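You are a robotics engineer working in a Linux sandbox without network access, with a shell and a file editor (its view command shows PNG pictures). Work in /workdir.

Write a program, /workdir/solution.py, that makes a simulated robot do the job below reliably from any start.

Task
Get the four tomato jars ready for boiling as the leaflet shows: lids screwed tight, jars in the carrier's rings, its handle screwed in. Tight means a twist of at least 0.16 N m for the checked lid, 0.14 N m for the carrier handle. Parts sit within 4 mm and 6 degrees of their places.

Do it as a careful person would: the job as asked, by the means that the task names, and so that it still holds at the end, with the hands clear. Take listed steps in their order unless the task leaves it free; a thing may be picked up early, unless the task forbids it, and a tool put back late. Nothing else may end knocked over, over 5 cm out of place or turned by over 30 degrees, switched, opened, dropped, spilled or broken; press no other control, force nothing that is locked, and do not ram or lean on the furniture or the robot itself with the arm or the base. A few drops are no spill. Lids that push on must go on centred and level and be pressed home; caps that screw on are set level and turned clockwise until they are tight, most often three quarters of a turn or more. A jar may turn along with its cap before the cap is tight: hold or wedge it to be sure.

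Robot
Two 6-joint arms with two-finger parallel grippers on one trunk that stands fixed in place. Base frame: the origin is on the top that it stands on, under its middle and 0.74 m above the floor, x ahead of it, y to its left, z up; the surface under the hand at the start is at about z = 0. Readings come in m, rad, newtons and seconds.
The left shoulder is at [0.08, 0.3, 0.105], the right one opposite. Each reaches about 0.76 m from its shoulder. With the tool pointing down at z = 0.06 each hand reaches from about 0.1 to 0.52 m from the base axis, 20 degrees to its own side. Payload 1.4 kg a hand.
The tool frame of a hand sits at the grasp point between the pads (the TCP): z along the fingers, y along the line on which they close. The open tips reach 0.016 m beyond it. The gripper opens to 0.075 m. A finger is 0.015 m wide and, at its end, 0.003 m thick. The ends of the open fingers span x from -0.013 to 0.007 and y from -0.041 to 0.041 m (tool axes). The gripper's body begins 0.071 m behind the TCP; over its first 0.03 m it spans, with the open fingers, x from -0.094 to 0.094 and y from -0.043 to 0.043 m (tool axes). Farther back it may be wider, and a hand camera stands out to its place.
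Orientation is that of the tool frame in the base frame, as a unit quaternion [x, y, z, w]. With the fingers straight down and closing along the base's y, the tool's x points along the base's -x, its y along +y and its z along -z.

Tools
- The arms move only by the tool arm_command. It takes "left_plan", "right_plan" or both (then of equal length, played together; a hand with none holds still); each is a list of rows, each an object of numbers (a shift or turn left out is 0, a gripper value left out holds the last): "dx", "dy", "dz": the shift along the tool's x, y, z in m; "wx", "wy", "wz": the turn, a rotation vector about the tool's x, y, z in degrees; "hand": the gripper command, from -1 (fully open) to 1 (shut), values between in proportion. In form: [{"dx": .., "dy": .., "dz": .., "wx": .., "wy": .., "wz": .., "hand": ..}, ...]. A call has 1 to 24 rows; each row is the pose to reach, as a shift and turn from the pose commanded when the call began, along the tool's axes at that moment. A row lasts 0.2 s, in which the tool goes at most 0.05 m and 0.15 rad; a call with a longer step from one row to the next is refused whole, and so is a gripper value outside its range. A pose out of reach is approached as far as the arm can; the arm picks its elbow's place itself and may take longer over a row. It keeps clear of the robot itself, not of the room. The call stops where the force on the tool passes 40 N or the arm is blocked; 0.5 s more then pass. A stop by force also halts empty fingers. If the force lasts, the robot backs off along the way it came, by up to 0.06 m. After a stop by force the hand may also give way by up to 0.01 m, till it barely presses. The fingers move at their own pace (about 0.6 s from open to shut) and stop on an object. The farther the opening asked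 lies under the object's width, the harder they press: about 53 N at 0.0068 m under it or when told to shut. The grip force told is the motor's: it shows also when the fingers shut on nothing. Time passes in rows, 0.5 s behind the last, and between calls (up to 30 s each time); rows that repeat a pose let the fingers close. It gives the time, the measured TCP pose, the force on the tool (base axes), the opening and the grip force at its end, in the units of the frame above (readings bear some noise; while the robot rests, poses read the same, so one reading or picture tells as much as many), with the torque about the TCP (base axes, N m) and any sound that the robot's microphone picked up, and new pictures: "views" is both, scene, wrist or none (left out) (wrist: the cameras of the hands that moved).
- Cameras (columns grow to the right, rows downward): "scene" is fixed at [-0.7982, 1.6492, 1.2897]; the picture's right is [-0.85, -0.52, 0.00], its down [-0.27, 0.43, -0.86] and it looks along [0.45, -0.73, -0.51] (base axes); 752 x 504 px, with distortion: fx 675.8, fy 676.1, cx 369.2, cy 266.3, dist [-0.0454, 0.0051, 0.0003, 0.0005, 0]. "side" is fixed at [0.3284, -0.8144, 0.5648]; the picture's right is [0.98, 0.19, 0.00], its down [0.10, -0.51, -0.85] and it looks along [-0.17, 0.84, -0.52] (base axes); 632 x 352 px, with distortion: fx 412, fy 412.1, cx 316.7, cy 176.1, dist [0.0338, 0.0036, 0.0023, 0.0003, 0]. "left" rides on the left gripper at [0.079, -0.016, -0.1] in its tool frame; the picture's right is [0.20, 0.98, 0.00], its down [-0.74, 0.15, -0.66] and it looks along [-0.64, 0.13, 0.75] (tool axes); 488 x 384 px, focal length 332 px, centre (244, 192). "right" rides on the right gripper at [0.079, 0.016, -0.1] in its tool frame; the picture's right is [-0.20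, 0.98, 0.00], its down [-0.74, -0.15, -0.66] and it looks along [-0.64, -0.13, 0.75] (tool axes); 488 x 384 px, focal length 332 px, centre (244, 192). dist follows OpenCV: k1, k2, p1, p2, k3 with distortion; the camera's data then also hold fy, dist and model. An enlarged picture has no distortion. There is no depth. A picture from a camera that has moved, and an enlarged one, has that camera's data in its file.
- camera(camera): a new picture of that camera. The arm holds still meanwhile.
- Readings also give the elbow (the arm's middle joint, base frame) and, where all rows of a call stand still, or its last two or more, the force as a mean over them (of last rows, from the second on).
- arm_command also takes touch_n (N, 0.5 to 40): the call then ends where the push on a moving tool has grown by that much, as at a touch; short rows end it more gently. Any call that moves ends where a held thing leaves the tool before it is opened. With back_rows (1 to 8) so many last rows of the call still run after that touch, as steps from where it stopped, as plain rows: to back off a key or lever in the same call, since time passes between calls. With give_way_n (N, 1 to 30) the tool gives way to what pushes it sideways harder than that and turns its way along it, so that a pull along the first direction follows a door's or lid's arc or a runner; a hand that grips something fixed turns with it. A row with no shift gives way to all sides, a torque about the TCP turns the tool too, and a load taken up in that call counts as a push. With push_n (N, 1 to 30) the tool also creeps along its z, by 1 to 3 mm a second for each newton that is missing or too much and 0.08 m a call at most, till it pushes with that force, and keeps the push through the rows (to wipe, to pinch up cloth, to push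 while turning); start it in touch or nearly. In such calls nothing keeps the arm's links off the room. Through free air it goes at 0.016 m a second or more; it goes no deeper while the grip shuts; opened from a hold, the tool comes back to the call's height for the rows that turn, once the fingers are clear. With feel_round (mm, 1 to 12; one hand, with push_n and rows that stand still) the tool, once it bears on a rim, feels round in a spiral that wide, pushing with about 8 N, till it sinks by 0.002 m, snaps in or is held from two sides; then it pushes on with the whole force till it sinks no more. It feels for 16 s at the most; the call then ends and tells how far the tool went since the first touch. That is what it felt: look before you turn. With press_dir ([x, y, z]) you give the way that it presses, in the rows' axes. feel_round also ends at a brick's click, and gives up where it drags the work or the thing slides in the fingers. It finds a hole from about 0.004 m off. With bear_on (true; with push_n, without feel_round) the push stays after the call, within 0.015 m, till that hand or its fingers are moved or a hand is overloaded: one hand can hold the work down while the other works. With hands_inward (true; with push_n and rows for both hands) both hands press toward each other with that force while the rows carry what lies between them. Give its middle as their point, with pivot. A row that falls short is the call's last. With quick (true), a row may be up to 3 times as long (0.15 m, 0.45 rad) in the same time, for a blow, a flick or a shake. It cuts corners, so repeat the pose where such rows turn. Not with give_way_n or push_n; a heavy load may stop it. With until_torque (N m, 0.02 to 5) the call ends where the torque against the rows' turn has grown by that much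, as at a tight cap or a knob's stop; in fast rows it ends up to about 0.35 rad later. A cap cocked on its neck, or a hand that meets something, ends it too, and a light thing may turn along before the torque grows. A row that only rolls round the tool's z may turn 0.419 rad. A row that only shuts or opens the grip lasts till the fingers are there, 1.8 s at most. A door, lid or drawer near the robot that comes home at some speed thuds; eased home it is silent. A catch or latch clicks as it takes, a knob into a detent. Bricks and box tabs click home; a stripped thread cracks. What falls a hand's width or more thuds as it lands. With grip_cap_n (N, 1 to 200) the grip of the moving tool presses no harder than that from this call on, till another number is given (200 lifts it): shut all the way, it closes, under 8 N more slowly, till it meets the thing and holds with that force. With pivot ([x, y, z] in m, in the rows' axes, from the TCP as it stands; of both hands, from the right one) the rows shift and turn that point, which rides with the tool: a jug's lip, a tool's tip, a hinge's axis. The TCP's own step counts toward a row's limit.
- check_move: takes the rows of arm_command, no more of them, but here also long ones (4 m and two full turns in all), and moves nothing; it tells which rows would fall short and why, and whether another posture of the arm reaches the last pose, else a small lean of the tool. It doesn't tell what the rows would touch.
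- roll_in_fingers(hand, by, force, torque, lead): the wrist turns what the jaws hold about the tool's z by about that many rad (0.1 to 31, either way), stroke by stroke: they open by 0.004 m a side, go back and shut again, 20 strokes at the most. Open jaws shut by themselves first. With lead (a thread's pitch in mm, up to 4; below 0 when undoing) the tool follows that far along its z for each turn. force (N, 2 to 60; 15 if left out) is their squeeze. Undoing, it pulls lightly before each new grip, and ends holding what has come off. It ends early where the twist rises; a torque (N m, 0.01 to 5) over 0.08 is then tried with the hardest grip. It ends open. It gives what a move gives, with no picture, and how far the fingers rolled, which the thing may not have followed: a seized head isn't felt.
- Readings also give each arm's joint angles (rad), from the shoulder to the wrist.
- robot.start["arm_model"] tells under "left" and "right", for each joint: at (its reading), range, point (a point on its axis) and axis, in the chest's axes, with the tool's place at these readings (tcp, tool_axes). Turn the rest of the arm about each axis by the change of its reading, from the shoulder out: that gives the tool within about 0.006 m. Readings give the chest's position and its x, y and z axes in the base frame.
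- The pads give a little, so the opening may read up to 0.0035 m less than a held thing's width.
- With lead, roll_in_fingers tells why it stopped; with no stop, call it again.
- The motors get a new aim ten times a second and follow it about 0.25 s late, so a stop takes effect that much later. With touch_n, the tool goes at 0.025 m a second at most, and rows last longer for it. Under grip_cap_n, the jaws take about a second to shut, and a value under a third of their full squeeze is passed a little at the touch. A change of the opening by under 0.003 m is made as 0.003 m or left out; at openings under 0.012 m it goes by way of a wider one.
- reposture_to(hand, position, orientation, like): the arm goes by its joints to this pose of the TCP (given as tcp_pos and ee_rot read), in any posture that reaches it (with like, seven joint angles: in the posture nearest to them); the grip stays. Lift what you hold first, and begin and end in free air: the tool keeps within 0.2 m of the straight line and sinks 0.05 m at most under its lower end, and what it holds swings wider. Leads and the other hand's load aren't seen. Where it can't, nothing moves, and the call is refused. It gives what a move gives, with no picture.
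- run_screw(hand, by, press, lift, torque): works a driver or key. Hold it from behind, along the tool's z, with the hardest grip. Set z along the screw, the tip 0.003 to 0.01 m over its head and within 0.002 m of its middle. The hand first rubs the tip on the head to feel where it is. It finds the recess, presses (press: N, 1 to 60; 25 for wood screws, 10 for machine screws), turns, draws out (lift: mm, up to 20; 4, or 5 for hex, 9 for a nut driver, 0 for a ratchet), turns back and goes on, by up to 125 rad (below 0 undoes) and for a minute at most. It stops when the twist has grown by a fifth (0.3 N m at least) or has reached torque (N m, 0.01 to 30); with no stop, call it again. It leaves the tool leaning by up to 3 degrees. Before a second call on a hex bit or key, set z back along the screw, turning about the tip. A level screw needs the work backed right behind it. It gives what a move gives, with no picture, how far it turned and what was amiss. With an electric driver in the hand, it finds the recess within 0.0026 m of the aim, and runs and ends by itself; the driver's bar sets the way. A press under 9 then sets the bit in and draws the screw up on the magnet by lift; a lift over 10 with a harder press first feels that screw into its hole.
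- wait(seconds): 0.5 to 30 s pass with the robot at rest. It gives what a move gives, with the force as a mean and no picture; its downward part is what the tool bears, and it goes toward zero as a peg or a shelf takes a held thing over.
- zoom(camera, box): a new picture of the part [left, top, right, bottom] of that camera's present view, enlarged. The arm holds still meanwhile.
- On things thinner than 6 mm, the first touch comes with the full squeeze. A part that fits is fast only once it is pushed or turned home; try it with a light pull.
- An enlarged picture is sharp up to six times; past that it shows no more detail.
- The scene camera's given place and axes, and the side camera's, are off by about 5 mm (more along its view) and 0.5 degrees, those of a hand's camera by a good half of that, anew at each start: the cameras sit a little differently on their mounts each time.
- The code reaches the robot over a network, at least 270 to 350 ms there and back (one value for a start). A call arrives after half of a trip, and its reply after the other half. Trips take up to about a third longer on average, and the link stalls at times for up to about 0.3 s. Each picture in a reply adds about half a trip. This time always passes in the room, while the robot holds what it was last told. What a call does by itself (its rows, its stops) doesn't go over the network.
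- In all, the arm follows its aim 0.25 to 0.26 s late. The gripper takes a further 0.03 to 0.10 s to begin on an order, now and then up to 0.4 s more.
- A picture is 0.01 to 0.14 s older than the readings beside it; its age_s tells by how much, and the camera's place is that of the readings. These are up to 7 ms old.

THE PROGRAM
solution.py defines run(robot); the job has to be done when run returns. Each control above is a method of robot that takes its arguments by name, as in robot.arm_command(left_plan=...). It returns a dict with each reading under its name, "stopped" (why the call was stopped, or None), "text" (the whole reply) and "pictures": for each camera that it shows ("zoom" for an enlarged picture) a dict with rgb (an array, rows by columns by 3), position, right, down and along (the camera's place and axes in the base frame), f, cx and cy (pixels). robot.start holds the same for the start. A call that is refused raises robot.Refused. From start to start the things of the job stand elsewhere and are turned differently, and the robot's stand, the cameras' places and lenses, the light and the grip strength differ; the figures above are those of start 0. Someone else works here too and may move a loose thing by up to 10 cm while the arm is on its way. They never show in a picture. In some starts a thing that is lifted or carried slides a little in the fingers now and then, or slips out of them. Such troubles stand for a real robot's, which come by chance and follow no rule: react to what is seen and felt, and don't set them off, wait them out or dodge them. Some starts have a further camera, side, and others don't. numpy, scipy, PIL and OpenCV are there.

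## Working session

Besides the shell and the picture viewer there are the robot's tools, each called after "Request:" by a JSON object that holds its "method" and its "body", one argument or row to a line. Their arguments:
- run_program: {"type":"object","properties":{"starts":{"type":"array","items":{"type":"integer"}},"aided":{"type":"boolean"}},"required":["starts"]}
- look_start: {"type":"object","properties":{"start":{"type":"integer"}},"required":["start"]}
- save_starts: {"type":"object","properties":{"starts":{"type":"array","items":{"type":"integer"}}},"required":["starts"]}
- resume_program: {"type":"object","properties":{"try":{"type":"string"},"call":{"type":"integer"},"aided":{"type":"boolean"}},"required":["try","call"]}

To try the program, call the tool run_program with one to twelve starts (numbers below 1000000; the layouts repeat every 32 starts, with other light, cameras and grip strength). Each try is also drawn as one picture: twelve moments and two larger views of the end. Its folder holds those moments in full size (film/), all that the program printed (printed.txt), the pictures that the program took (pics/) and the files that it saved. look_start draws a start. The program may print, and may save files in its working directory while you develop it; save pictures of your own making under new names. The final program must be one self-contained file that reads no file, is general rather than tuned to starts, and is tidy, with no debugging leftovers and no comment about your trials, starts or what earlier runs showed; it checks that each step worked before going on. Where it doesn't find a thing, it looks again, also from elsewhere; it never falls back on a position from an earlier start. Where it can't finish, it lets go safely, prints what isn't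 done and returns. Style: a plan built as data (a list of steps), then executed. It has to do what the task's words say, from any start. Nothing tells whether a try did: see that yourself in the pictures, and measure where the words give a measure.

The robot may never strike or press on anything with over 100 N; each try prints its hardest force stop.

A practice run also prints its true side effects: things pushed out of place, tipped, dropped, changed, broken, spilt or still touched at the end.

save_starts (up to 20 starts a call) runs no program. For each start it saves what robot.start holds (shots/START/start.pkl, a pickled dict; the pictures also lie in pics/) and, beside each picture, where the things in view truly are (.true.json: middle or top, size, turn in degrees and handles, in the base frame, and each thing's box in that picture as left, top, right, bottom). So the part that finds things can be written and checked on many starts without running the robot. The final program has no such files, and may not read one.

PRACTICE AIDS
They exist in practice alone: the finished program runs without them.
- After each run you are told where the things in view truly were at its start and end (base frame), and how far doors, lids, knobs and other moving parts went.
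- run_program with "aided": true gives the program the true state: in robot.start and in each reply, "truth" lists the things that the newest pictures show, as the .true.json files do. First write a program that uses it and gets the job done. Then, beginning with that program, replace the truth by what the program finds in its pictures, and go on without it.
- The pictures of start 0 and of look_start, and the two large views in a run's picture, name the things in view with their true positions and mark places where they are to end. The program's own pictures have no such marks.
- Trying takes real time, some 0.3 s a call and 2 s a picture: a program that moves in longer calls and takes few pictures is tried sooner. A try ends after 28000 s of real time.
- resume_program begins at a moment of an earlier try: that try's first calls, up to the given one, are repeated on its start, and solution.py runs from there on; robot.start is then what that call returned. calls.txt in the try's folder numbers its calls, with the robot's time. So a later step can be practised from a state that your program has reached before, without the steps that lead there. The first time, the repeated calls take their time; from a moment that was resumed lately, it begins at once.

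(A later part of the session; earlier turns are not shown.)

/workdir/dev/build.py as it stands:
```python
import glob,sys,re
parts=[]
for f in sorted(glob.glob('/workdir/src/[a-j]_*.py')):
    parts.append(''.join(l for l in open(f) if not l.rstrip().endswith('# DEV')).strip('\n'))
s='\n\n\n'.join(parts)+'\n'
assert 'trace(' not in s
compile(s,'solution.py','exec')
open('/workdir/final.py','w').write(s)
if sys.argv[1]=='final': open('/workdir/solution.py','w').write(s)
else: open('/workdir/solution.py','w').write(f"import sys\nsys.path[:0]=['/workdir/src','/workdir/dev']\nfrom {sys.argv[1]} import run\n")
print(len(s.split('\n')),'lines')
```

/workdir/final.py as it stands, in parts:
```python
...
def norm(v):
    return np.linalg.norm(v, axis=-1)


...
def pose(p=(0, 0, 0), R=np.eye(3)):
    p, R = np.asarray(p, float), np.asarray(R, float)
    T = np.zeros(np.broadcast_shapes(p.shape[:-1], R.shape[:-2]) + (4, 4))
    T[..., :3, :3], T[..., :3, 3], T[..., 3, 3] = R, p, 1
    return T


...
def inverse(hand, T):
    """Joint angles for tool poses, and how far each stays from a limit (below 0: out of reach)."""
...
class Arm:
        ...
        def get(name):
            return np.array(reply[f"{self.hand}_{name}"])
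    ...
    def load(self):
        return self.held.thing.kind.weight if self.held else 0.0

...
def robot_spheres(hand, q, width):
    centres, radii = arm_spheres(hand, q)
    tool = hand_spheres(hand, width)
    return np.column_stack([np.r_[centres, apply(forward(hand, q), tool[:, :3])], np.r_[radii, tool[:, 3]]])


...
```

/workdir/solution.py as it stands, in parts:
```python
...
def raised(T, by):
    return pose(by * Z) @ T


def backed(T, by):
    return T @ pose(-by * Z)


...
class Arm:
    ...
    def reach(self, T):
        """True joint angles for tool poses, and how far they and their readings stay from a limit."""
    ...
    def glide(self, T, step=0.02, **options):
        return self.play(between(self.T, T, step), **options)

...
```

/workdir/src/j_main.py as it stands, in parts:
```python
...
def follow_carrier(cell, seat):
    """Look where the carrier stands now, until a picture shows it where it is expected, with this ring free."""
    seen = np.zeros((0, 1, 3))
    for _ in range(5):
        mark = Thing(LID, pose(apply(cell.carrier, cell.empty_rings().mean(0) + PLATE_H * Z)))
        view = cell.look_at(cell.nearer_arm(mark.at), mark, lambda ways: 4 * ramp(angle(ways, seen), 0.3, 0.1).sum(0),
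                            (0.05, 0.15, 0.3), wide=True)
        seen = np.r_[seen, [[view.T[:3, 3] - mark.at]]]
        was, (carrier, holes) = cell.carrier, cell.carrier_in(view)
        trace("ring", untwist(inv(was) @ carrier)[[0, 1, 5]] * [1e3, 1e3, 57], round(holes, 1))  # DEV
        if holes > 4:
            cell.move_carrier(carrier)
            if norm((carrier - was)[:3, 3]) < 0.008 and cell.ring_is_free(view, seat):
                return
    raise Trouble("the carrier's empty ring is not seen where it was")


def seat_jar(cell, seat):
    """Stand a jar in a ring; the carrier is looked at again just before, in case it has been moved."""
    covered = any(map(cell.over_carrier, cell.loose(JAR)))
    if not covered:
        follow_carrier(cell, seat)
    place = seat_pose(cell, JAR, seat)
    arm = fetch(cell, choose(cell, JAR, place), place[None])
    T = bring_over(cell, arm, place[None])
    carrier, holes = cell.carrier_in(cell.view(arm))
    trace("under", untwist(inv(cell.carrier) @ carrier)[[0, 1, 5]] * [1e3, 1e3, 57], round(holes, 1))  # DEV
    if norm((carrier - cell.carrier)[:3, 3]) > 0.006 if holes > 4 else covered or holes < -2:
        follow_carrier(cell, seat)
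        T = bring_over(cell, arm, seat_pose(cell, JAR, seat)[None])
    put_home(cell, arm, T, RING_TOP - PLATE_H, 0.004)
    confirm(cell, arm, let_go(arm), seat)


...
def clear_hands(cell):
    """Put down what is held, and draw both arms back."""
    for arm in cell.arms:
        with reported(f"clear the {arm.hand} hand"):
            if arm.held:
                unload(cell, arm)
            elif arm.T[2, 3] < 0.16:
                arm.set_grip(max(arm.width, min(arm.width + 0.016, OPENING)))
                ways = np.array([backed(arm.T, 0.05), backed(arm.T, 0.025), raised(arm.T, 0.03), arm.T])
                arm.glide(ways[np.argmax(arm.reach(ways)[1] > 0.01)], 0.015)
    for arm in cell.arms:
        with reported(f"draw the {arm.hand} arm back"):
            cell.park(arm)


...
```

```bash
cd /workdir && cat src/c_arm.py; cat src/g_cell.py
```

```text
from b_space import *  # DEV
# ---------------------------------------------------------------------------
# An arm with its camera. Poses are true ones; the arm's errors are taken out here.
# ---------------------------------------------------------------------------

# Joint offsets (6), joint give for each N m (6), camera mount (6), shift and turn of the work space (6).
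ERROR_MEAN = np.r_[np.zeros(6), rad([0, 0.06, 0.13, 0.45, 1.0, 0.8]), np.zeros(12)]
ERROR_SPREAD = np.r_[rad([0.5, 0.5, 0.5, 4, 2, 2.5]), rad([1e-3, 0.04, 0.07, 0.2, 0.3, 0.3]),
                     0.003, 0.003, 0.003, rad([0.3, 0.3, 0.3]), 0.02, 0.007, 0.004, rad([0.4, 1.0, 0.4])]
HOME = np.array([0, 0.433, 1.27, 1.44, 1.566, 0])
FELL_SHORT = "out of reach"


class Trouble(Exception):
    """A step did not work out."""


class NoWay(Trouble):
    """An arm can't get to where it is wanted."""


def camera_pose(picture):
    axes = np.column_stack([picture["right"], picture["down"], picture["along"]])
    return pose(picture["position"], Rotation.from_matrix(axes).as_matrix())


class View:
    """A picture from a hand's camera."""

    def __init__(self, arm, picture):
        self.arm, self.load, self.width = arm, arm.load, arm.width
        self.rgb, self.f = picture["rgb"], picture["f"]
        self.centre = np.array([picture["cx"], picture["cy"]]) - 0.5
        self.free = self.open_area().astype(np.uint8) * 255
        self.q = inverse(arm.hand, camera_pose(picture) @ inv(arm.given_mount))[0]
        self.refresh()

    def refresh(self):
        self.tool = self.arm.true_pose(self.q, self.load)
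        self.T = self.tool @ self.arm.mount

    def project(self, points, T=None):
        T = self.T if T is None else T
        p = (points - T[:3, 3]) @ T[:3, :3]
        return p[..., :2] / np.maximum(p[..., 2:], 1e-3) * self.f + self.centre

    def rays(self, pixels):
        p = (np.asarray(pixels, float) - self.centre) / self.f
        return unit(np.concatenate([p, np.ones(p.shape[:-1] + (1,))], -1) @ self.T[:3, :3].T)

    def on_level(self, pixels, height):
        rays = self.rays(pixels)
        return self.T[:3, 3] + rays * (height - self.T[2, 3]) / np.minimum(rays[..., 2:], -1e-3)

    def open_area(self):
        """The pixels that the hand itself leaves free."""
        hidden = np.zeros(self.rgb.shape[:2], np.uint8)
        n = len(FINGER)
        for part in np.split(hand_spheres(self.arm.hand, self.width)[:2 * n + 12], [n, 2 * n]):
            hull = np.vstack([part[:, :3] + (part[:, 3:] + 0.001) * d for d in np.r_[np.eye(3), -np.eye(3)]])
            hull = hull[apply(inv(self.arm.mount), hull)[:, 2] > 0.01]
            pixels = self.project(hull, self.arm.mount).astype(np.int32)
            cv2.fillConvexPoly(hidden, cv2.convexHull(pixels), 1)
        return hidden == 0

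    def hide(self, spheres):
        """Mark the pixels that these spheres (rows of x, y, z, radius) cover."""
        for *centre, radius in spheres:
            way = np.array(centre) - self.T[:3, 3]
            if angle(way, self.T[:3, 2]) + np.arcsin(min(radius / norm(way), 1)) < 1.45:
                rim = apply(frame(centre, way), radius * CIRCLE[::4] / np.sqrt(1 - (radius / norm(way)) ** 2))
                cv2.fillConvexPoly(self.free, self.project(rim).astype(np.int32), 0)


class Arm:
    """One arm: read is the tool's pose by the readings, T its true pose, and aim what the motors were last told."""

    def __init__(self, robot, hand):
        self.robot, self.hand = robot, hand
        self.errors = ERROR_MEAN.copy()
        self.held, self.white = None, np.ones(3)
        self.take_readings(robot.start)
        self.aim = self.read
        self.trim = np.zeros(6)
        self.lens = robot.start["pictures"][hand]
        self.given_mount = inv(self.read) @ camera_pose(self.lens)

    def take_readings(self, reply):
        def get(name):
            return np.array(reply[f"{self.hand}_{name}"])
        self.read = pose(get("tcp_pos"), Rotation.from_quat(get("ee_rot")).as_matrix())
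        self.force, self.width = get("force"), float(get("width"))
        self.torque, self.grip_force = get("torque"), float(get("grip_force"))  # DEV

    def joint_error(self, q, load, errors):
        J, tcp = jacobian(self.hand, q)
        drift = np.concatenate([errors[18:21] + np.cross(errors[21:], tcp - [0.4, 0.3 * SIDE[self.hand], 0.13]),
                                np.broadcast_to(errors[21:], tcp.shape)], -1)
        Jt = np.swapaxes(J, -1, -2)
        dq = (Jt @ np.linalg.solve(J @ Jt + 1e-5 * np.eye(6), drift[..., None]))[..., 0]
        dq = dq * 0.15 / np.maximum(np.abs(dq).max(-1, keepdims=True), 0.15)
        return errors[:6] + errors[6:12] * gravity_torque(self.hand, q, load) + dq

    def true_pose(self, q, load, errors=None):
        return forward(self.hand, q + self.joint_error(q, load, self.errors if errors is None else errors))

    @property
    def load(self):
        return self.held.thing.kind.weight if self.held else 0.0

    @property
    def mount(self):
        return self.given_mount @ twist(self.errors[12:18])

    @property
    def T(self):
        return self.true_pose(inverse(self.hand, self.read)[0], self.load)

    @property
    def q(self):
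        return inverse(self.hand, self.T)[0]

    def read_joints(self, q, rounds=5):
        """What the joints read when they truly are at q."""
        read = q
        for _ in range(rounds):
            read = q - self.joint_error(read, self.load, self.errors)
        return read

    def reach(self, T):
        """True joint angles for tool poses, and how far they and their readings stay from a limit."""
        q, slack = inverse(self.hand, T)
        near = slack > 0
        if near.any():
            read = self.read_joints(q[near], 2)
            slack[near] = np.minimum(slack[near], np.minimum(read - Q_MIN, Q_MAX - read).min(-1))
        return q, slack

    def send(self, aims, grip=None, **options):
        """Play rows to the given motor aims; returns why they were stopped, or None."""
        for first in range(0, len(aims), 24):
            part = aims[first:first + 24]
            steps = untwist(inv(self.aim) @ part) * np.r_[np.ones(3), np.full(3, np.degrees(1))]
            rows = [dict(zip(("dx", "dy", "dz", "wx", "wy", "wz"), map(float, step))) for step in steps]
            if grip is not None:
                rows[0]["hand"] = float(np.clip(grip, -1, 1))
            try:
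                self.reply = self.robot.arm_command(**{self.hand + "_plan": rows}, **options)
            except self.robot.Refused as refusal:
                raise Trouble(f"a move was refused: {refusal}")
            self.take_readings(self.reply)
            stopped = self.reply["stopped"] or (FELL_SHORT if FELL_SHORT in self.reply["text"] else None)
            self.aim = part[-1]
            if stopped or "push_n" in options:
                self.aim, self.trim = self.read, np.zeros(6)
            if self.held and self.width < self.held.grip.width - 0.006:
                name, self.held = self.held.thing.kind.name, None
                raise Trouble(f"the {name} slipped out of the fingers")
            if stopped:
                return stopped
        return None

    def play(self, poses, **options):
        """Go through true poses, one a row."""
        aims = forward(self.hand, np.clip(self.read_joints(inverse(self.hand, poses)[0]) + self.trim, Q_MIN, Q_MAX))
        return self.send(np.concatenate([between(self.aim, aims[0], 0.048, 0.145), aims[1:]]), **options)

    def glide(self, T, step=0.02, **options):
        return self.play(between(self.T, T, step), **options)

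    def follow(self, way, step=0.04, grip=None):
        """Go along the corners of a way in joint space, starting and ending gently; tells whether it got there."""
        q = np.vstack([np.linspace(a, b, 40) for a, b in zip(way, way[1:])])
        moves = untwist(inv(forward(self.hand, q[:-1])) @ forward(self.hand, q[1:]))
        rows = np.maximum.reduce([norm(moves[:, :3]) / step, norm(moves[:, 3:]) / 0.135,
                                  np.abs(np.diff(q, axis=0)).max(1) / 0.2])
        along = np.r_[0, np.cumsum(rows)]
        marks = np.r_[np.linspace(0.5, along[-1] - 0.4, int(np.ceil(along[-1])) + 1) if along[-1] > 1 else [], along[-1]]
        poses = forward(self.hand, np.column_stack([np.interp(marks, along, column) for column in q.T]))
        self.trim = np.zeros(6)
        stopped = self.play(poses, grip=grip)
        if stopped and stopped != FELL_SHORT:
            raise Trouble(f"the {self.hand} arm was stopped on its way: {stopped}")
        self.aim = self.aim @ twist(0.4 * untwist(inv(self.aim) @ self.read))
        return np.abs(self.q - way[-1]).max() < 0.15

    def settle(self, T, within=0.0008, tries=7):
        """Make up for sag and friction until the readings say that the tool is at T, or that it presses on something.

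        Joints that stick and then jump get smaller corrections, and more tolerance, with each try."""
        for k in range(tries):
            off = untwist(inv(self.T) @ T)
            if max(norm(off[:3]), norm(off[3:]) / 12) < within + 0.0005 * max(k - 2, 0) or self.force @ unit((self.T - T)[:3, 3]) > 17:
                return
            self.trim = np.clip(inverse(self.hand, self.aim)[0] - inverse(self.hand, self.read)[0], -0.1, 0.1)
            if self.play((self.T @ twist(off * (1 if k < 2 else 0.6)))[None]) not in (None, FELL_SHORT):
                raise Trouble(f"the {self.hand} arm met something")

    def feel_toward(self, T, step=0.005):
        """Go slowly to T; tells whether something was met. Friction stops the arm too, so it tries again after a stop."""
        touch, left = 12, np.inf
        while self.glide(T, step, touch_n=touch):
            was, left = left, norm((self.T - T)[:3, 3])
            if left > was - 0.003 or "other arm" in self.reply["text"]:
                return True
            touch, step = 16, 0.0025
        return False

    def pressing(self, force):
        return {"push_n": force, "press_dir": [float(v) for v in -self.T[2, :3]]}

    def press(self, force, rows):
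        """Push down with a force for so many rows; returns how far the tool sank."""
        height = self.T[2, 3]
        self.send(np.array(rows * [self.aim]), **self.pressing(force))
        return height - self.T[2, 3]

    def lower(self, floor):
        """Sink under a light push; tells whether the tool came to rest above this height."""
        while self.T[2, 3] > floor:
            if self.press(4, 14) < 0.002:
                return True
        return False

    def set_grip(self, width):
        self.send(self.aim[None], grip=1 - 2 * width / OPENING)

    def look(self, at=None, radius=0.0):
        """A picture; enlarged round a point if one is given."""
        if at is not None:
            p = apply(inv(self.T @ self.mount), at)
            full = self.lens
            size = np.array(full["rgb"].shape[1::-1])
            half = size / 2 * max(2 * radius * full["f"] / p[2] / size[1], 1 / 5)
            if p[2] > 0 and half[0] < 0.45 * size[0]:
                mid = np.clip(p[:2] / p[2] * full["f"] + [full["cx"], full["cy"]], half, size - half)
                corners = [int(v) for v in np.r_[mid - half, mid + half]]
                return View(self, self.robot.zoom(camera=self.hand, box=corners)["pictures"]["zoom"])
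        return View(self, self.robot.camera(camera=self.hand)["pictures"][self.hand])
from f_find import *  # DEV
def trace(*words): pass  # DEV
# ---------------------------------------------------------------------------
# What is known of the table, and moving and looking about over it
# ---------------------------------------------------------------------------

PARK = np.array([-0.9, -0.6, 1.7, 1.45, 1.57, 0])
SURVEY = np.array([[-1.33, -0.68, 1.97, 1.41, 1.83, -1.48], [-0.56, -0.57, 1.98, 1.42, 2.14, -1.89],
                   [-1.22, -0.18, 1.71, 1.39, 0.71, 1.70], [-1.07, -0.67, 2.19, 1.27, 1.20, 1.86],
                   [-1.01, -0.58, 1.83, 1.33, 1.09, 1.33], [-0.08, -0.79, 2.16, 1.43, 1.20, 1.80],
                   [0.21, -0.20, 1.36, 1.43, 1.18, 1.78], [0.32, -0.32, 1.69, 1.43, 1.10, 1.72],
                   [0.43, 0.21, 1.35, 1.44, 0.75, 1.77], [0.60, -0.66, 1.91, 1.30, 1.57, 1.60],
                   [0.93, -0.39, 1.70, 1.20, 1.45, 1.90]])
BODY = np.array([[*foot(hand)[:2], z, 0.042] for hand in SIDE for z in (0.02, 0.06, 0.1)] + [[0, 0, 0.03, 0.055]]
                + [[-0.28 * z, 0, 0.06 + z, 0.045] for z in np.arange(0, 0.3, 0.05)])
SKIM = 0.005  # flat supports count as this much lower, since fingertips have to come close to them


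def robot_spheres(hand, q, width):
    centres, radii = arm_spheres(hand, q)
    tool = hand_spheres(hand, width)
    return np.column_stack([np.r_[centres, apply(forward(hand, q), tool[:, :3])], np.r_[radii, tool[:, 3]]])


def robot_shape(hand, q, width, spare=0.01):
    """What the other arm has to keep clear of; the robot itself asks for more room round the elbow."""
    spheres = robot_spheres(hand, q, width)
    spheres[3:13, 3] += [0.05] + 9 * [spare]
    return balls(spheres)


class Cell:
    """Both arms, and all that has been found on the table."""

    def __init__(self, robot):
        self.arms = [Arm(robot, hand) for hand in SIDE]
        self.carrier = self.leaflet = self.rings = None
        self.boards, self.trivets, self.things, self.misses = [], [], [], []
        self.mapped, self.surveys = False, 0
        self.rng = np.random.default_rng(0)

    def other(self, arm):
        return self.arms[arm is self.arms[0]]

    def nearer_arm(self, point):
        return min(self.arms, key=lambda arm: norm(point - foot(arm.hand)))

    def loose(self, kind):
        return [thing for thing in self.things if thing.kind is kind and thing.seat is None]

    def seated(self, kind, seat):
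        return next((thing for thing in self.things if thing.kind is kind and thing.seat == seat), None)

    def empty_rings(self):
        return self.rings[[self.seated(JAR, k) is None for k in range(len(RINGS))]]

    def over_carrier(self, thing):
        return norm((thing.T - self.carrier)[:2, 3]) < PLATE_R + 0.02

    def move_carrier(self, carrier):
        for thing in self.things:
            if thing.seat is not None:
                thing.T = pose(apply(carrier @ inv(self.carrier), thing.at))
        self.carrier = carrier

    def carrier_in(self, view):
        """The carrier's pose as the holes of its empty rings show it, and how many more of them show than fail to."""
        for thing in self.things:
            view.hide(thing.spheres())
        carrier, hits, misses = track_carrier(view, self.carrier, self.empty_rings())
        return carrier, hits - misses

    def ring_is_free(self, view, seat):
        """Whether every jar is known to be elsewhere, or else the view shows the holes of this ring."""
        middle = apply(self.carrier, self.rings[seat] + PLATE_H * Z)
        holes = norm(view.on_level(dark_spots(view, middle, 0.04), PLATE_H) - middle) < 0.022
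        return sum(thing.kind is JAR for thing in self.things) == JAR.count or holes.sum() > 3

    @contextlib.contextmanager
    def risking(self, T):
        """Remember a tool pose if the work there goes wrong."""
        try:
            yield
        except Trouble:
            self.misses.append(T)
            raise

    def bad_luck(self, T):
        """A cost for tool poses like those at which something went wrong."""
        return sum(3 * ramp(norm(T[:, :3, 3] - miss[:3, 3]), 0.03, 0.01) * ramp(norm((T - miss)[:, :3, :2]).sum(1), 0.8, 0.3)
                   for miss in self.misses) + np.zeros(len(T))

    def supports(self):
        return [level(-SKIM)] + [box(T, [*-BOARD_HALF, -0.1], [*BOARD_HALF, BOARD_H - SKIM]) for T in self.boards]

    def obstacles(self, skip=()):
        front, half = (pose(0.44 * X), 0.4) if self.leaflet is None else (self.leaflet, 0.22)
        shapes = MAST + [box(front @ pose(-0.003 * X, rot(1, 0.45)), [0, -half, -0.1], [0.3, half, 0.3])]
        shapes += [box(T, [0, -TRIVET_HALF, 0], [0.18, TRIVET_HALF, TRIVET_H]) for T in self.trivets]
        shapes += [cylinder(T @ pose(PEG_AT * X), 0.003, 0, 0.022) for T in self.boards if T[1, 3] < self.carrier[1, 3]]
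        if self.carrier is not None:
            shapes += [cylinder(self.carrier, PLATE_R, -0.1, PLATE_H - SKIM)]
            shapes += [cylinder(self.carrier @ pose(ring), RING_R - 0.002, 0, RING_TOP - 0.002) for ring in RINGS]
        return shapes + [shape for thing in self.things if thing not in skip for shape in thing.shapes()]

    def shapes(self, arm, skip=(), parked=False, nearer=0.0):
        """All that an arm has to keep clear of; until the table is mapped, that is the whole height of a jar."""
        other = self.other(arm)
        shapes = [robot_shape(other.hand, PARK if parked else other.q, other.width, 0.02),
                  cylinder(pose(foot(other.hand)), 0.065, -0.1, 0.04)]
        if not self.mapped:
            shapes.append(lambda p: np.maximum(p[..., 2] - 0.1, 0.135 - norm(p[..., :2] - foot(arm.hand)[:2])))
        return shapes + self.supports() + [shrunk(shape, nearer) for shape in self.obstacles([*skip, arm.held and arm.held.thing])]

    def go(self, arm, goal, width=None, margin=0.022):
        """Move an arm, with what it holds, to these joint angles; an empty hand goes to this width."""
        width = None if arm.held else width
        if np.abs(arm.q - goal).max() < 0.02 and width is None:
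            return
        load = arm.held.grip.carrying(arm.held.thing.kind) if arm.held else NOTHING
        space = Space(arm, self.shapes(arm) + [level(0.012)], max(arm.width, width or 0), load)
        for margin in margin + np.array([0, 0.02, 0.04]):
            way = space.route(arm.q, goal, margin, self.rng) or space.route(arm.q, goal, 0.01, self.rng)
            if way and arm.follow(way, grip=None if width is None else 1 - 2 * width / OPENING):
                return
        raise NoWay(f"found no free way for the {arm.hand} arm")

    def park(self, arm):
        if np.abs(arm.q - PARK).max() > 0.15:
            self.go(arm, PARK, OPENING)

    def view(self, arm, at=None, radius=0.0):
        view = arm.look(at, radius)
        other = self.other(arm)
        view.hide(np.vstack([BODY, robot_spheres(arm.hand, arm.q, arm.width)[8:13], robot_spheres(other.hand, other.q, other.width)]))
        return view

    def viewpoints(self, arm, point, distances, slants):
        """Joint angles from which the camera has a point in the free part of its picture, and its places."""
        round_ = rad(np.arange(0, 360, 15))
        side, slant, distance, roll = grid(round_, slants, distances, round_)
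        cameras = pose(point) @ turn(2, side) @ turn(1, np.pi - slant) @ pose(-distance[:, None] * Z) @ turn(2, roll - side)
        q, slack = arm.reach(cameras @ turn(0, -0.25) @ inv(arm.mount))
        return q[slack > 0.06], cameras[slack > 0.06, :3, 3]

    def vantage(self, arm, point, top, distances, slants, shapes, screens, dislike):
        """How flawed the best view of a point is, and its joint angles, clear of the shapes; None if there are none.

        Flaws are screens before its top, and the dislike for the direction from the point to the camera."""
        q, eyes = self.viewpoints(arm, point, distances, slants)
        if arm.held or not len(q):
            return np.inf, None
        sight = top + unit(eyes - top)[:, None] * np.arange(0.03, min(distances), 0.015)[:, None]
        flaw = dislike(unit(eyes - point)) + 10 * ramp(np.minimum.reduce([shape(sight).min(1) for shape in screens]), 0.025, 0) ** 2
        cost = flaw + norm((q - arm.q) * [1, 1, 1, 0.7, 0.7, 0.4]) + 8 * norm(eyes - point)
        space = Space(arm, shapes + [level(0.03)])
        for part in np.array_split(np.argsort(cost + self.rng.uniform(0, 0.2, len(q))), len(q) // 200 + 1):
            free = part[space.clearance(q[part]) > 0.02]
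            if len(free):
                return flaw[free[0]], q[free[0]]
        return np.inf, None

    def look_at(self, arm, thing, dislike, slants, wide=False, worst=np.inf):
        """A picture of a thing, by this arm and from close by if that gives a good one."""
        top = thing.at + thing.upright * thing.kind.half * Z
        below = [other for other in self.things if other is thing or other.seat is not None and other.seat == thing.seat]
        screens = self.obstacles(below) + [cylinder(pose(foot(hand)), 0.045, -0.1, 0.04) for hand in SIDE]
        ranges = ((0.28, 0.31) if wide else (0.19, 0.24, 0.3), slants), ((0.27, 0.33, 0.38), (*slants, slants[-1] + 0.15))
        options = []
        for arm, choices in itertools.product((arm, self.other(arm)), ranges):
            flaw, q = self.vantage(arm, thing.at, top, *choices, self.shapes(arm, parked=True), screens, dislike)
            if flaw < worst:
                options.append((flaw + 0.6 * len(options), arm, q))
            if flaw < 2.5:
                break
        if not options:
            raise NoWay(f"found no place from which to see the {thing.kind.name}")
        _, arm, q = min(options, key=lambda option: option[0])
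        self.park(self.other(arm))
        self.go(arm, q, OPENING)
        return self.view(arm, None if wide else thing.at, thing.kind.half + 0.05)

    def inspect(self, arm, thing, tries=2):
        """Fit a thing to close pictures from two sides; tells whether it is there."""
        views, good = [], []
        telling = np.eye(3) if thing.upright else thing.T[:3, :2]
        overturned = thing.kind is LID and not thing.upright

        def dislike(ways):
            seen = np.reshape([view.T[:3, 3] - thing.at for view in views], (-1, 1, 3))
            alike = ramp(angle(ways @ telling, seen @ telling), 0.6, 0.2).sum(0)
            return 4 * alike + 8 * overturned * ramp(-ways @ thing.T[:3, 2], 0.55, 0.3)
        while len(good) < 2 and len(views) < tries + len(good):
            views.append(self.look_at(arm, thing, dislike, (0.35, 0.55, 0.75) if overturned else (0.15, 0.35, 0.55)))
            if len(views) > 1:
                guess = Thing(thing.kind, thing.T)
                good = refit(guess, views)[0]
                trace("inspect", guess, len(views), len(good))  # DEV
        if len(good) < 2:
            return False
        thing.T, thing.views = guess.T, good
        if thing.kind is JAR and not thing.upright and not thing.mouth_seen:
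            self.find_mouth(arm, thing)
        return True

    def find_mouth(self, arm, jar):
        """Look at the ends of a lying jar, as far as they can be seen: the tomato shows bright only through its mouth."""
        ends, glows, views = [jar.T[:3, 2], -jar.T[:3, 2]], [0.0, 0.0], []
        for k, end in enumerate(ends):
            with contextlib.suppress(NoWay):
                if max(glows) < 0.1:
                    views.append(self.look_at(arm, jar, lambda ways: 8 * ramp(ways @ end, 0.7, 0.4), (0.55, 0.75, 0.95), worst=6.5))
                    glows[k] = glow(views[-1], jar.at + 0.03 * end) - 0.58
        if max(glows) > -0.03 and np.ptp(glows) > 0.06:
            jar.T, jar.mouth_seen = frame(jar.at, ends[np.argmax(glows)]), True
            jar.views = refit(jar, jar.views + views, within=0.008)[0]
        trace("mouth", jar, jar.mouth_seen, np.array(glows) * 100)  # DEV

    def survey(self, shaken=0.0):
        """Pictures of the whole table from both arms; shaken moves the places that they are taken from."""
        views, self.surveys = [], self.surveys + 1
        for arm in self.arms:
            self.park(self.other(arm))
            space = Space(arm, self.shapes(arm))
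            for q in np.clip(SURVEY + self.rng.normal(0, shaken, SURVEY.shape), Q_MIN + 0.08, Q_MAX - 0.08):
                with contextlib.suppress(NoWay):
                    if space.clearance(q)[0] > 0.015:
                        self.go(arm, q, OPENING, 0.03)
                        views.append(self.view(arm))
        return views

    def calibrate_arms(self, sightings):
        """Show each camera the empty carrier in many more postures, and fit the arms' errors."""
        centre, taken = self.carrier[:3, 3], []
        for arm in self.arms[::-1]:
            self.park(self.other(arm))
            q = self.viewpoints(arm, centre, (0.27, 0.32, 0.38), (0.1, 0.3, 0.5, 0.65))[0]
            q = q[Space(arm, self.shapes(arm)).clearance(q) > 0.03]
            chosen, apart = [], q[:, 5] + 9
            while len(chosen) < min(8, len(q)):
                chosen.append(q[apart.argmax()])
                apart = np.minimum(apart, norm((q - chosen[-1]) * [1, 1, 1, 1, 1, 0.5]))
            for goal in sorted(chosen, key=lambda q: -q[5]):
                with contextlib.suppress(NoWay):
                    self.go(arm, goal, margin=0.025)
                    taken += filter(None, [sight_carrier(self.view(arm, centre, 0.115), centre)])
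        self.carrier, agreeing = calibrate(self.arms, sightings + taken, self.carrier)
        trace("calibrated", len(sightings), len(taken), len(agreeing))  # DEV
        if min(sum(sighting.view.arm is arm for sighting in agreeing) for arm in self.arms) < 4:
            raise Trouble("saw the carrier too seldom to calibrate the arms")
        if len(agreeing) < len(sightings + taken) - 2:
            raise Trouble("the pictures of the carrier do not agree")

    def perches(self, jar):
        """Further ways in which a jar that shows over the carrier may rest: on top of the rings, or leaning in one."""
        if self.over_carrier(jar):
            yield Thing(JAR, raised(jar.T, 0.024))
            mouth = jar.at + JAR_H / 2 * Z
            for axis in unit(mouth - apply(self.carrier, self.empty_rings() + 0.02 * Z)):
                if jar.upright and 0.15 < angle(axis, Z) < 0.8:
                    yield Thing(JAR, frame(mouth + 0.004 * Z - JAR_H / 2 * axis, axis))

    def take_stock(self, views, likely):
        """Find the loose parts anew, also at likely places; doubtful ones get a close look. Tells whether all are known."""
        def allowed(points):
            local = apply(inv(self.leaflet), points.reshape(-1, 3)).reshape(points.shape)
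            return ((local[..., 0] < 0) | (np.abs(local[..., 1]) > 0.23)) & (points[..., 0] < 0.6)

        def wanted(thing):
            return (sum(other.kind is thing.kind for other in self.things) < thing.kind.count
                    and all(thing.gap_to(other) > 0.4 * min(thing.kind.radius, thing.kind.half) for other in self.things))
        self.things = [thing for thing in self.things if thing.seat is not None]
        guesses = candidates(views, allowed)
        guesses += [perch for thing in guesses if thing.kind is JAR for perch in self.perches(thing)]
        found = [(refit(thing, views)[1], thing) for thing in guesses + [Thing(*pair) for pair in likely]]
        for score, thing in sorted(found, key=lambda pair: (pair[1].kind is LID and not pair[1].upright, -pair[0])):
            if score <= 0.1 or not wanted(thing):
                continue
            with contextlib.suppress(NoWay):
                if score > 0.55 or self.inspect(self.nearer_arm(thing.at), thing) and wanted(thing):
                    self.things.append(thing)
                    trace("found", thing, round(score, 2))  # DEV
        return len(self.things) == JAR.count + LID.count + HANDLE.count
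```

```bash
cd /workdir && cat dev/y11.py; ls runs | tail -30; ls runs/*053* | head -40
```

```text
import pickle,sys,numpy as np
L=pickle.load(open(f'/workdir/runs/{sys.argv[1]}/log.pkl','rb'));last=None
for e in L:
    for t in e.get('truth') or []:
        if t['name']==sys.argv[2]:
            c=np.array(t['centre'])
            if last is not None and np.linalg.norm(c-last[0])>0.002: print(last[1:],last[0],'->',e['n'],e['time_s'],c)
            last=c,e['n'],e['time_s']
046_start32031
046_start64006
047_start32031
048_start96000
048_start96004
048_start96005
048_start96009
048_start96010
048_start96012
048_start96014
048_start96021
048_start96027
048_start96028
048_start96030
048_start96031
049_start96004
050_start96031
051_start96004
051_start96031
052_start96031
053_start100
053_start101
053_start107
053_start110
053_start114
053_start116
053_start120
053_start123
053_start96004
053_start96031
runs/044_start1053:
calls.txt
film
film.png
pics
printed.txt
solution.py

runs/053_start100:
calls.txt
film
film.png
log.pkl
notes.txt
pics
printed.txt
solution.py
state_0.0.pkl
state_1251.1.pkl
state_1445.6.pkl
state_1719.6.pkl
state_1870.3.pkl
state_244.5.pkl
state_432.7.pkl
state_517.1.pkl
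state_733.4.pkl
state_919.0.pkl
views.pkl

runs/053_start101:
calls.txt
film
film.png
log.pkl
notes.txt
pics
printed.txt
solution.py
state_0.0.pkl
state_1164.9.pkl
```

```bash
cd /workdir && sed -i "s/e\['time_s'\]/e.get('time_s')/g" dev/y11.py && python3 - <<'E'
import pickle
L=pickle.load(open('/workdir/runs/053_start100/log.pkl','rb'))
print({t['name'] for e in L for t in e.get('truth') or []})
E
python3 dev/y11.py 053_start100 "carrier handle"; cat runs/053_start100/printed.txt | tail -30
```

```text
{'tomato jar', 'trivet base', 'press pan', 'stave board', 'preserves leaflet', 'jar carrier', 'carrier handle', 'lid board', 'jar board', 'checked lid'}
(634, 1534.5) [ 0.46  -0.173  0.024] -> 635 1538.2 [ 0.544 -0.158  0.014]
(635, 1538.2) [ 0.544 -0.158  0.014] -> 636 1539.5 [ 0.53  -0.162  0.014]
Trying to stand jar 1 in its ring: dropped.
Trying to stand jar 2 in its ring: dropped.
Trying to stand jar 3 in its ring: dropped.
Trying to stand jar 4 in its ring: dropped.
All done.
t 1877 cpu 337
```

```bash
cd /workdir && awk '$1+0>1490 && $1+0<1560' runs/053_start100/notes.txt | cut -c1-250 | head -40; head -3 runs/053_start100/notes.txt | cut -c1-200; sed -n 628,640p runs/053_start100/calls.txt | cut -c1-300; cat dev/x16.py
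```

```text
1507.1 c619 v210 last look jar[403 -26  38] t90 h-57 err[ 0.8 -0.2 -0.4] tt89 ty-145 True
1514.1 c623 v210 at grip r[396.4 -15.6  41.9] F[5.9 2.5 0.7] M0.02 w65.6 g0 off[0.3 0.  0.1] 0.2deg
1515.5 c624 v210 closed r[396.1 -15.9  42. ] F[ 0.   0.7 -0.5] M-0.01 w54.7 g48
1521.9 c627 v211 in hand jar[268 -74 166] t2 h-32 err[ 0.3 -0.8  1.7] tt1 ty-65 True [1.1 0.  2.1 0.  0.3 0. ]
1530.8 c633 v211 hover r[267.2 -76.4  52.5] F[ 0.5 -4.2 -1.7] M0.01 w54.7 g49 off[ 0.1 -0.1  2. ] 0.5deg
1538.2 c635 v211 down r[269.6 -78.2  38.4] F[-1.   0.6  3.8] M-0.12 w54.7 g49 off[ 2.5 -1.9  1.8] 1.3deg True jar[268 -74 166] t2 h-32 err[ -3.7   5.2 113.7] tt2 ty-64
1548.6 c641 v213 inspect jar[277 -81  52] t1 h168 err[ 1.9 -0.8  0.8] tt0 ty-65 2 2
1548.6 c641 v213 plan jar[277 -81  52] t1 h168 err[ 1.9 -0.8  0.8] tt0 ty-65 0.67 left 2 None
   0.0 c0 v0 STEP find the carrier and the parts
 168.6 c86 v38 calibrated 7 16 23
 168.6 c86 v38 found lid[ 395 -218   14] t1 h150 err[ 1.8 -0.3 -1.9] tt0 ty130 0.92
628 1523.6 s arm_command
629 1526.1 s arm_command
630 1527.3 s arm_command
631 1528.6 s arm_command
632 1529.7 s arm_command
633 1530.8 s arm_command
634 1534.5 s arm_command
635 1538.2 s arm_command
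636 1539.5 s arm_command
637 1541.3 s arm_command
638 1544.7 s arm_command
639 1545.1 s zoom
640 1548.6 s arm_command
"""test harness: drops each jar once over the carrier"""
from devrun import *
_home=j_main.put_home;dropped=set()
rng=np.random.default_rng(int(os.getcwd().split('start')[-1]))
def put_home(cell,arm,T,rim,play):
    k=len(cell.empty_rings())
    if arm.held.thing.kind is JAR and k not in dropped and G['robot'].t<1900 and G['base']==0:
        dropped.add(k);a=rng.uniform(0,6.28);r=rng.uniform(0.005,0.035)
        arm.glide(pose([r*np.cos(a),r*np.sin(a),0])@arm.T)
        thing=arm.held.thing;arm.held=None;arm.set_grip(0.07);arm.set_grip(0.07);arm.set_grip(0.07)
        x=G['robot'].camera(camera='scene')['truth']+G['robot'].camera(camera=arm.hand)['truth']
        devrun_trace('DROP',round(r*1e3),sorted({(tuple(round(c*1e3) for c in t['centre']),t['tilt']) for t in x if t['name']=='tomato jar'}))
        raise Trouble('dropped')
    return _home(cell,arm,T,rim,play)
devrun_trace=j_main.trace
j_main.put_home=put_home
def trace(*w):
    devrun_trace(*w)
    if G['robot'].t>2700: raise RuntimeError('limit')
for m in (g_cell,h_plan,i_skill,j_main): m.trace=trace
@runner
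def run(cell):
    plan=[s for s in make_plan() if s.act in(map_table,seat_jar)]
    remaining=carry_out(cell,plan);trace('MARK');clear_hands(cell)
    print("Not done from: "+remaining[0].name if remaining else "All done.")
```

```bash
cd /workdir && cat > dev/y12.py <<'E'
import sys,pickle;sys.path[:0]=['/workdir/src','/workdir/dev']
from j_main import *
L=pickle.load(open('/workdir/runs/053_start100/log.pkl','rb'))
for e in L:
    if 631<=e['n']<=637:
        r=pose(e['right_tcp_pos'],Rotation.from_quat(e['right_ee_rot']).as_matrix())
        q=inverse('right',r)[0]
        s=robot_spheres('right',q,e['right_width'])
        h=[t for t in e.get('truth') or [] if t['name']=='carrier handle']
        d=norm(s[:,:3]-[0.46,-0.173,0.024])-s[:,3]
        print(e['n'],np.round(r[:3,3],3),np.round(r[:3,2],2),round(d.min(),3),np.round(s[d.argmin()],3),e['right_force'],h and (h[0]['centre'],h[0].get('turn')))
E
python3 dev/y12.py
```

```text
631 [ 0.273 -0.074  0.063] [ 0.68 -0.39 -0.63] 0.2 [ 0.299 -0.055  0.058  0.002] [0.5, 1.2, -1.4] ([0.46, -0.173, 0.024], None)
632 [ 0.273 -0.073  0.061] [ 0.68 -0.39 -0.63] 0.2 [ 0.299 -0.054  0.055  0.002] [0.6, -1.3, 0.0] ([0.46, -0.173, 0.024], None)
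633 [ 0.272 -0.074  0.06 ] [ 0.68 -0.38 -0.63] 0.2 [ 0.299 -0.055  0.054  0.002] [0.5, -4.2, -1.7] ([0.46, -0.173, 0.024], None)
634 [ 0.275 -0.076  0.045] [ 0.69 -0.39 -0.61] 0.196 [ 0.301 -0.057  0.04   0.002] [-1.6, 0.8, 4.6] ([0.46, -0.173, 0.024], None)
635 [ 0.275 -0.076  0.045] [ 0.69 -0.39 -0.61] 0.196 [ 0.301 -0.057  0.04   0.002] [-1.0, 0.6, 3.8] ([0.544, -0.158, 0.014], None)
636 [ 0.275 -0.074  0.046] [ 0.7  -0.38 -0.61] 0.197 [ 0.272 -0.112  0.042  0.002] [-2.4, 6.1, 5.3] ([0.53, -0.162, 0.014], None)
637 [ 0.242 -0.058  0.076] [ 0.69 -0.39 -0.61] 0.237 [ 0.271 -0.034  0.07   0.002] [0.2, -2.5, 0.3] ([0.53, -0.162, 0.014], None)
```

```bash
cd /workdir && python3 - <<'E'
p='src/j_main.py';s=open(p).read()
a='''    if norm((carrier - cell.carrier)[:3, 3]) > 0.006 if holes > 4 else covered or holes < -2:
        follow_carrier(cell, seat)
'''
b='''    if holes > 4:
        in_doubt = norm((carrier - cell.carrier)[:3, 3]) > 0.006
    else:
        in_doubt = covered or holes < -2
    if in_doubt:
        follow_carrier(cell, seat)
'''
assert a in s;s=s.replace(a,b)
a='''                ways = np.array([backed(arm.T, 0.05), backed(arm.T, 0.025), raised(arm.T, 0.03), arm.T])
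                arm.glide(ways[np.argmax(arm.reach(ways)[1] > 0.01)], 0.015)
'''
b='''                ways = np.array([backed(arm.T, 0.05), backed(arm.T, 0.025), raised(arm.T, 0.03)])
                ways = ways[arm.reach(ways)[1] > 0.01]
                if len(ways):
                    arm.glide(ways[0], 0.015)
'''
assert a in s;s=s.replace(a,b)
open(p,'w').write(s)
E
cd dev && python3 build.py final && cp ../solution.py final_054.txt && grep -n "open(\|pickle\|imwrite\|trace\|truth\|DEV" ../solution.py; head -40 ../solution.py
```

```text
2421 lines
"""Gets four tomato jars ready for boiling, in the leaflet's order: jars into the carrier's rings, lids, handle.

The hand cameras find everything; the carrier's drain holes show them how far the arms' readings are off.
make_plan lists the steps. Each one checks its result by sight and feel, and after a trouble the hands are
emptied, the table is looked over again and the step is tried anew.
"""

import contextlib
import copy
import itertools

import cv2
import numpy as np
from scipy import ndimage
from scipy.optimize import least_squares
from scipy.spatial import cKDTree
from scipy.spatial.transform import Rotation

# ---------------------------------------------------------------------------
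# The parts (m)
# ---------------------------------------------------------------------------

JAR_R, JAR_H = 0.028, 0.082
LID_R, LID_H, CHECKS = 0.027, 0.012, 0.00972
HANDLE_L, KNOB_R, KNOB_L, SOCKET_R, SOCKET_L, ROD_R = 0.138, 0.0155, 0.028, 0.012, 0.018, 0.005
PLATE_R, PLATE_H, RING_R, RING_TOP = 0.092, 0.009, 0.033, 0.031
STUD_TOP, THREAD_TOP = 0.022, 0.015
BOARD_H, BOARD_HALF, PEG_AT = 0.010, np.array([0.13, 0.10]), 0.086
TRIVET_H, TRIVET_HALF = 0.022, 0.083
RINGS = 0.0403 * np.array([[1, 1, 0], [-1, 1, 0], [-1, -1, 0], [1, -1, 0]])
RING_HOLES = np.array([[r * np.cos(a), r * np.sin(a), PLATE_H] for r, a in [(0, 0)] + [(0.017, k * np.pi / 3) for k in range(6)]])
HOLES = (RINGS[:, None] + RING_HOLES).reshape(-1, 3)

# ---------------------------------------------------------------------------
# Poses: 4 x 4 matrices, singly or in stacks
# ---------------------------------------------------------------------------

X, Y, Z = np.eye(3)
inv = np.linalg.inv
rad = np.radians
```

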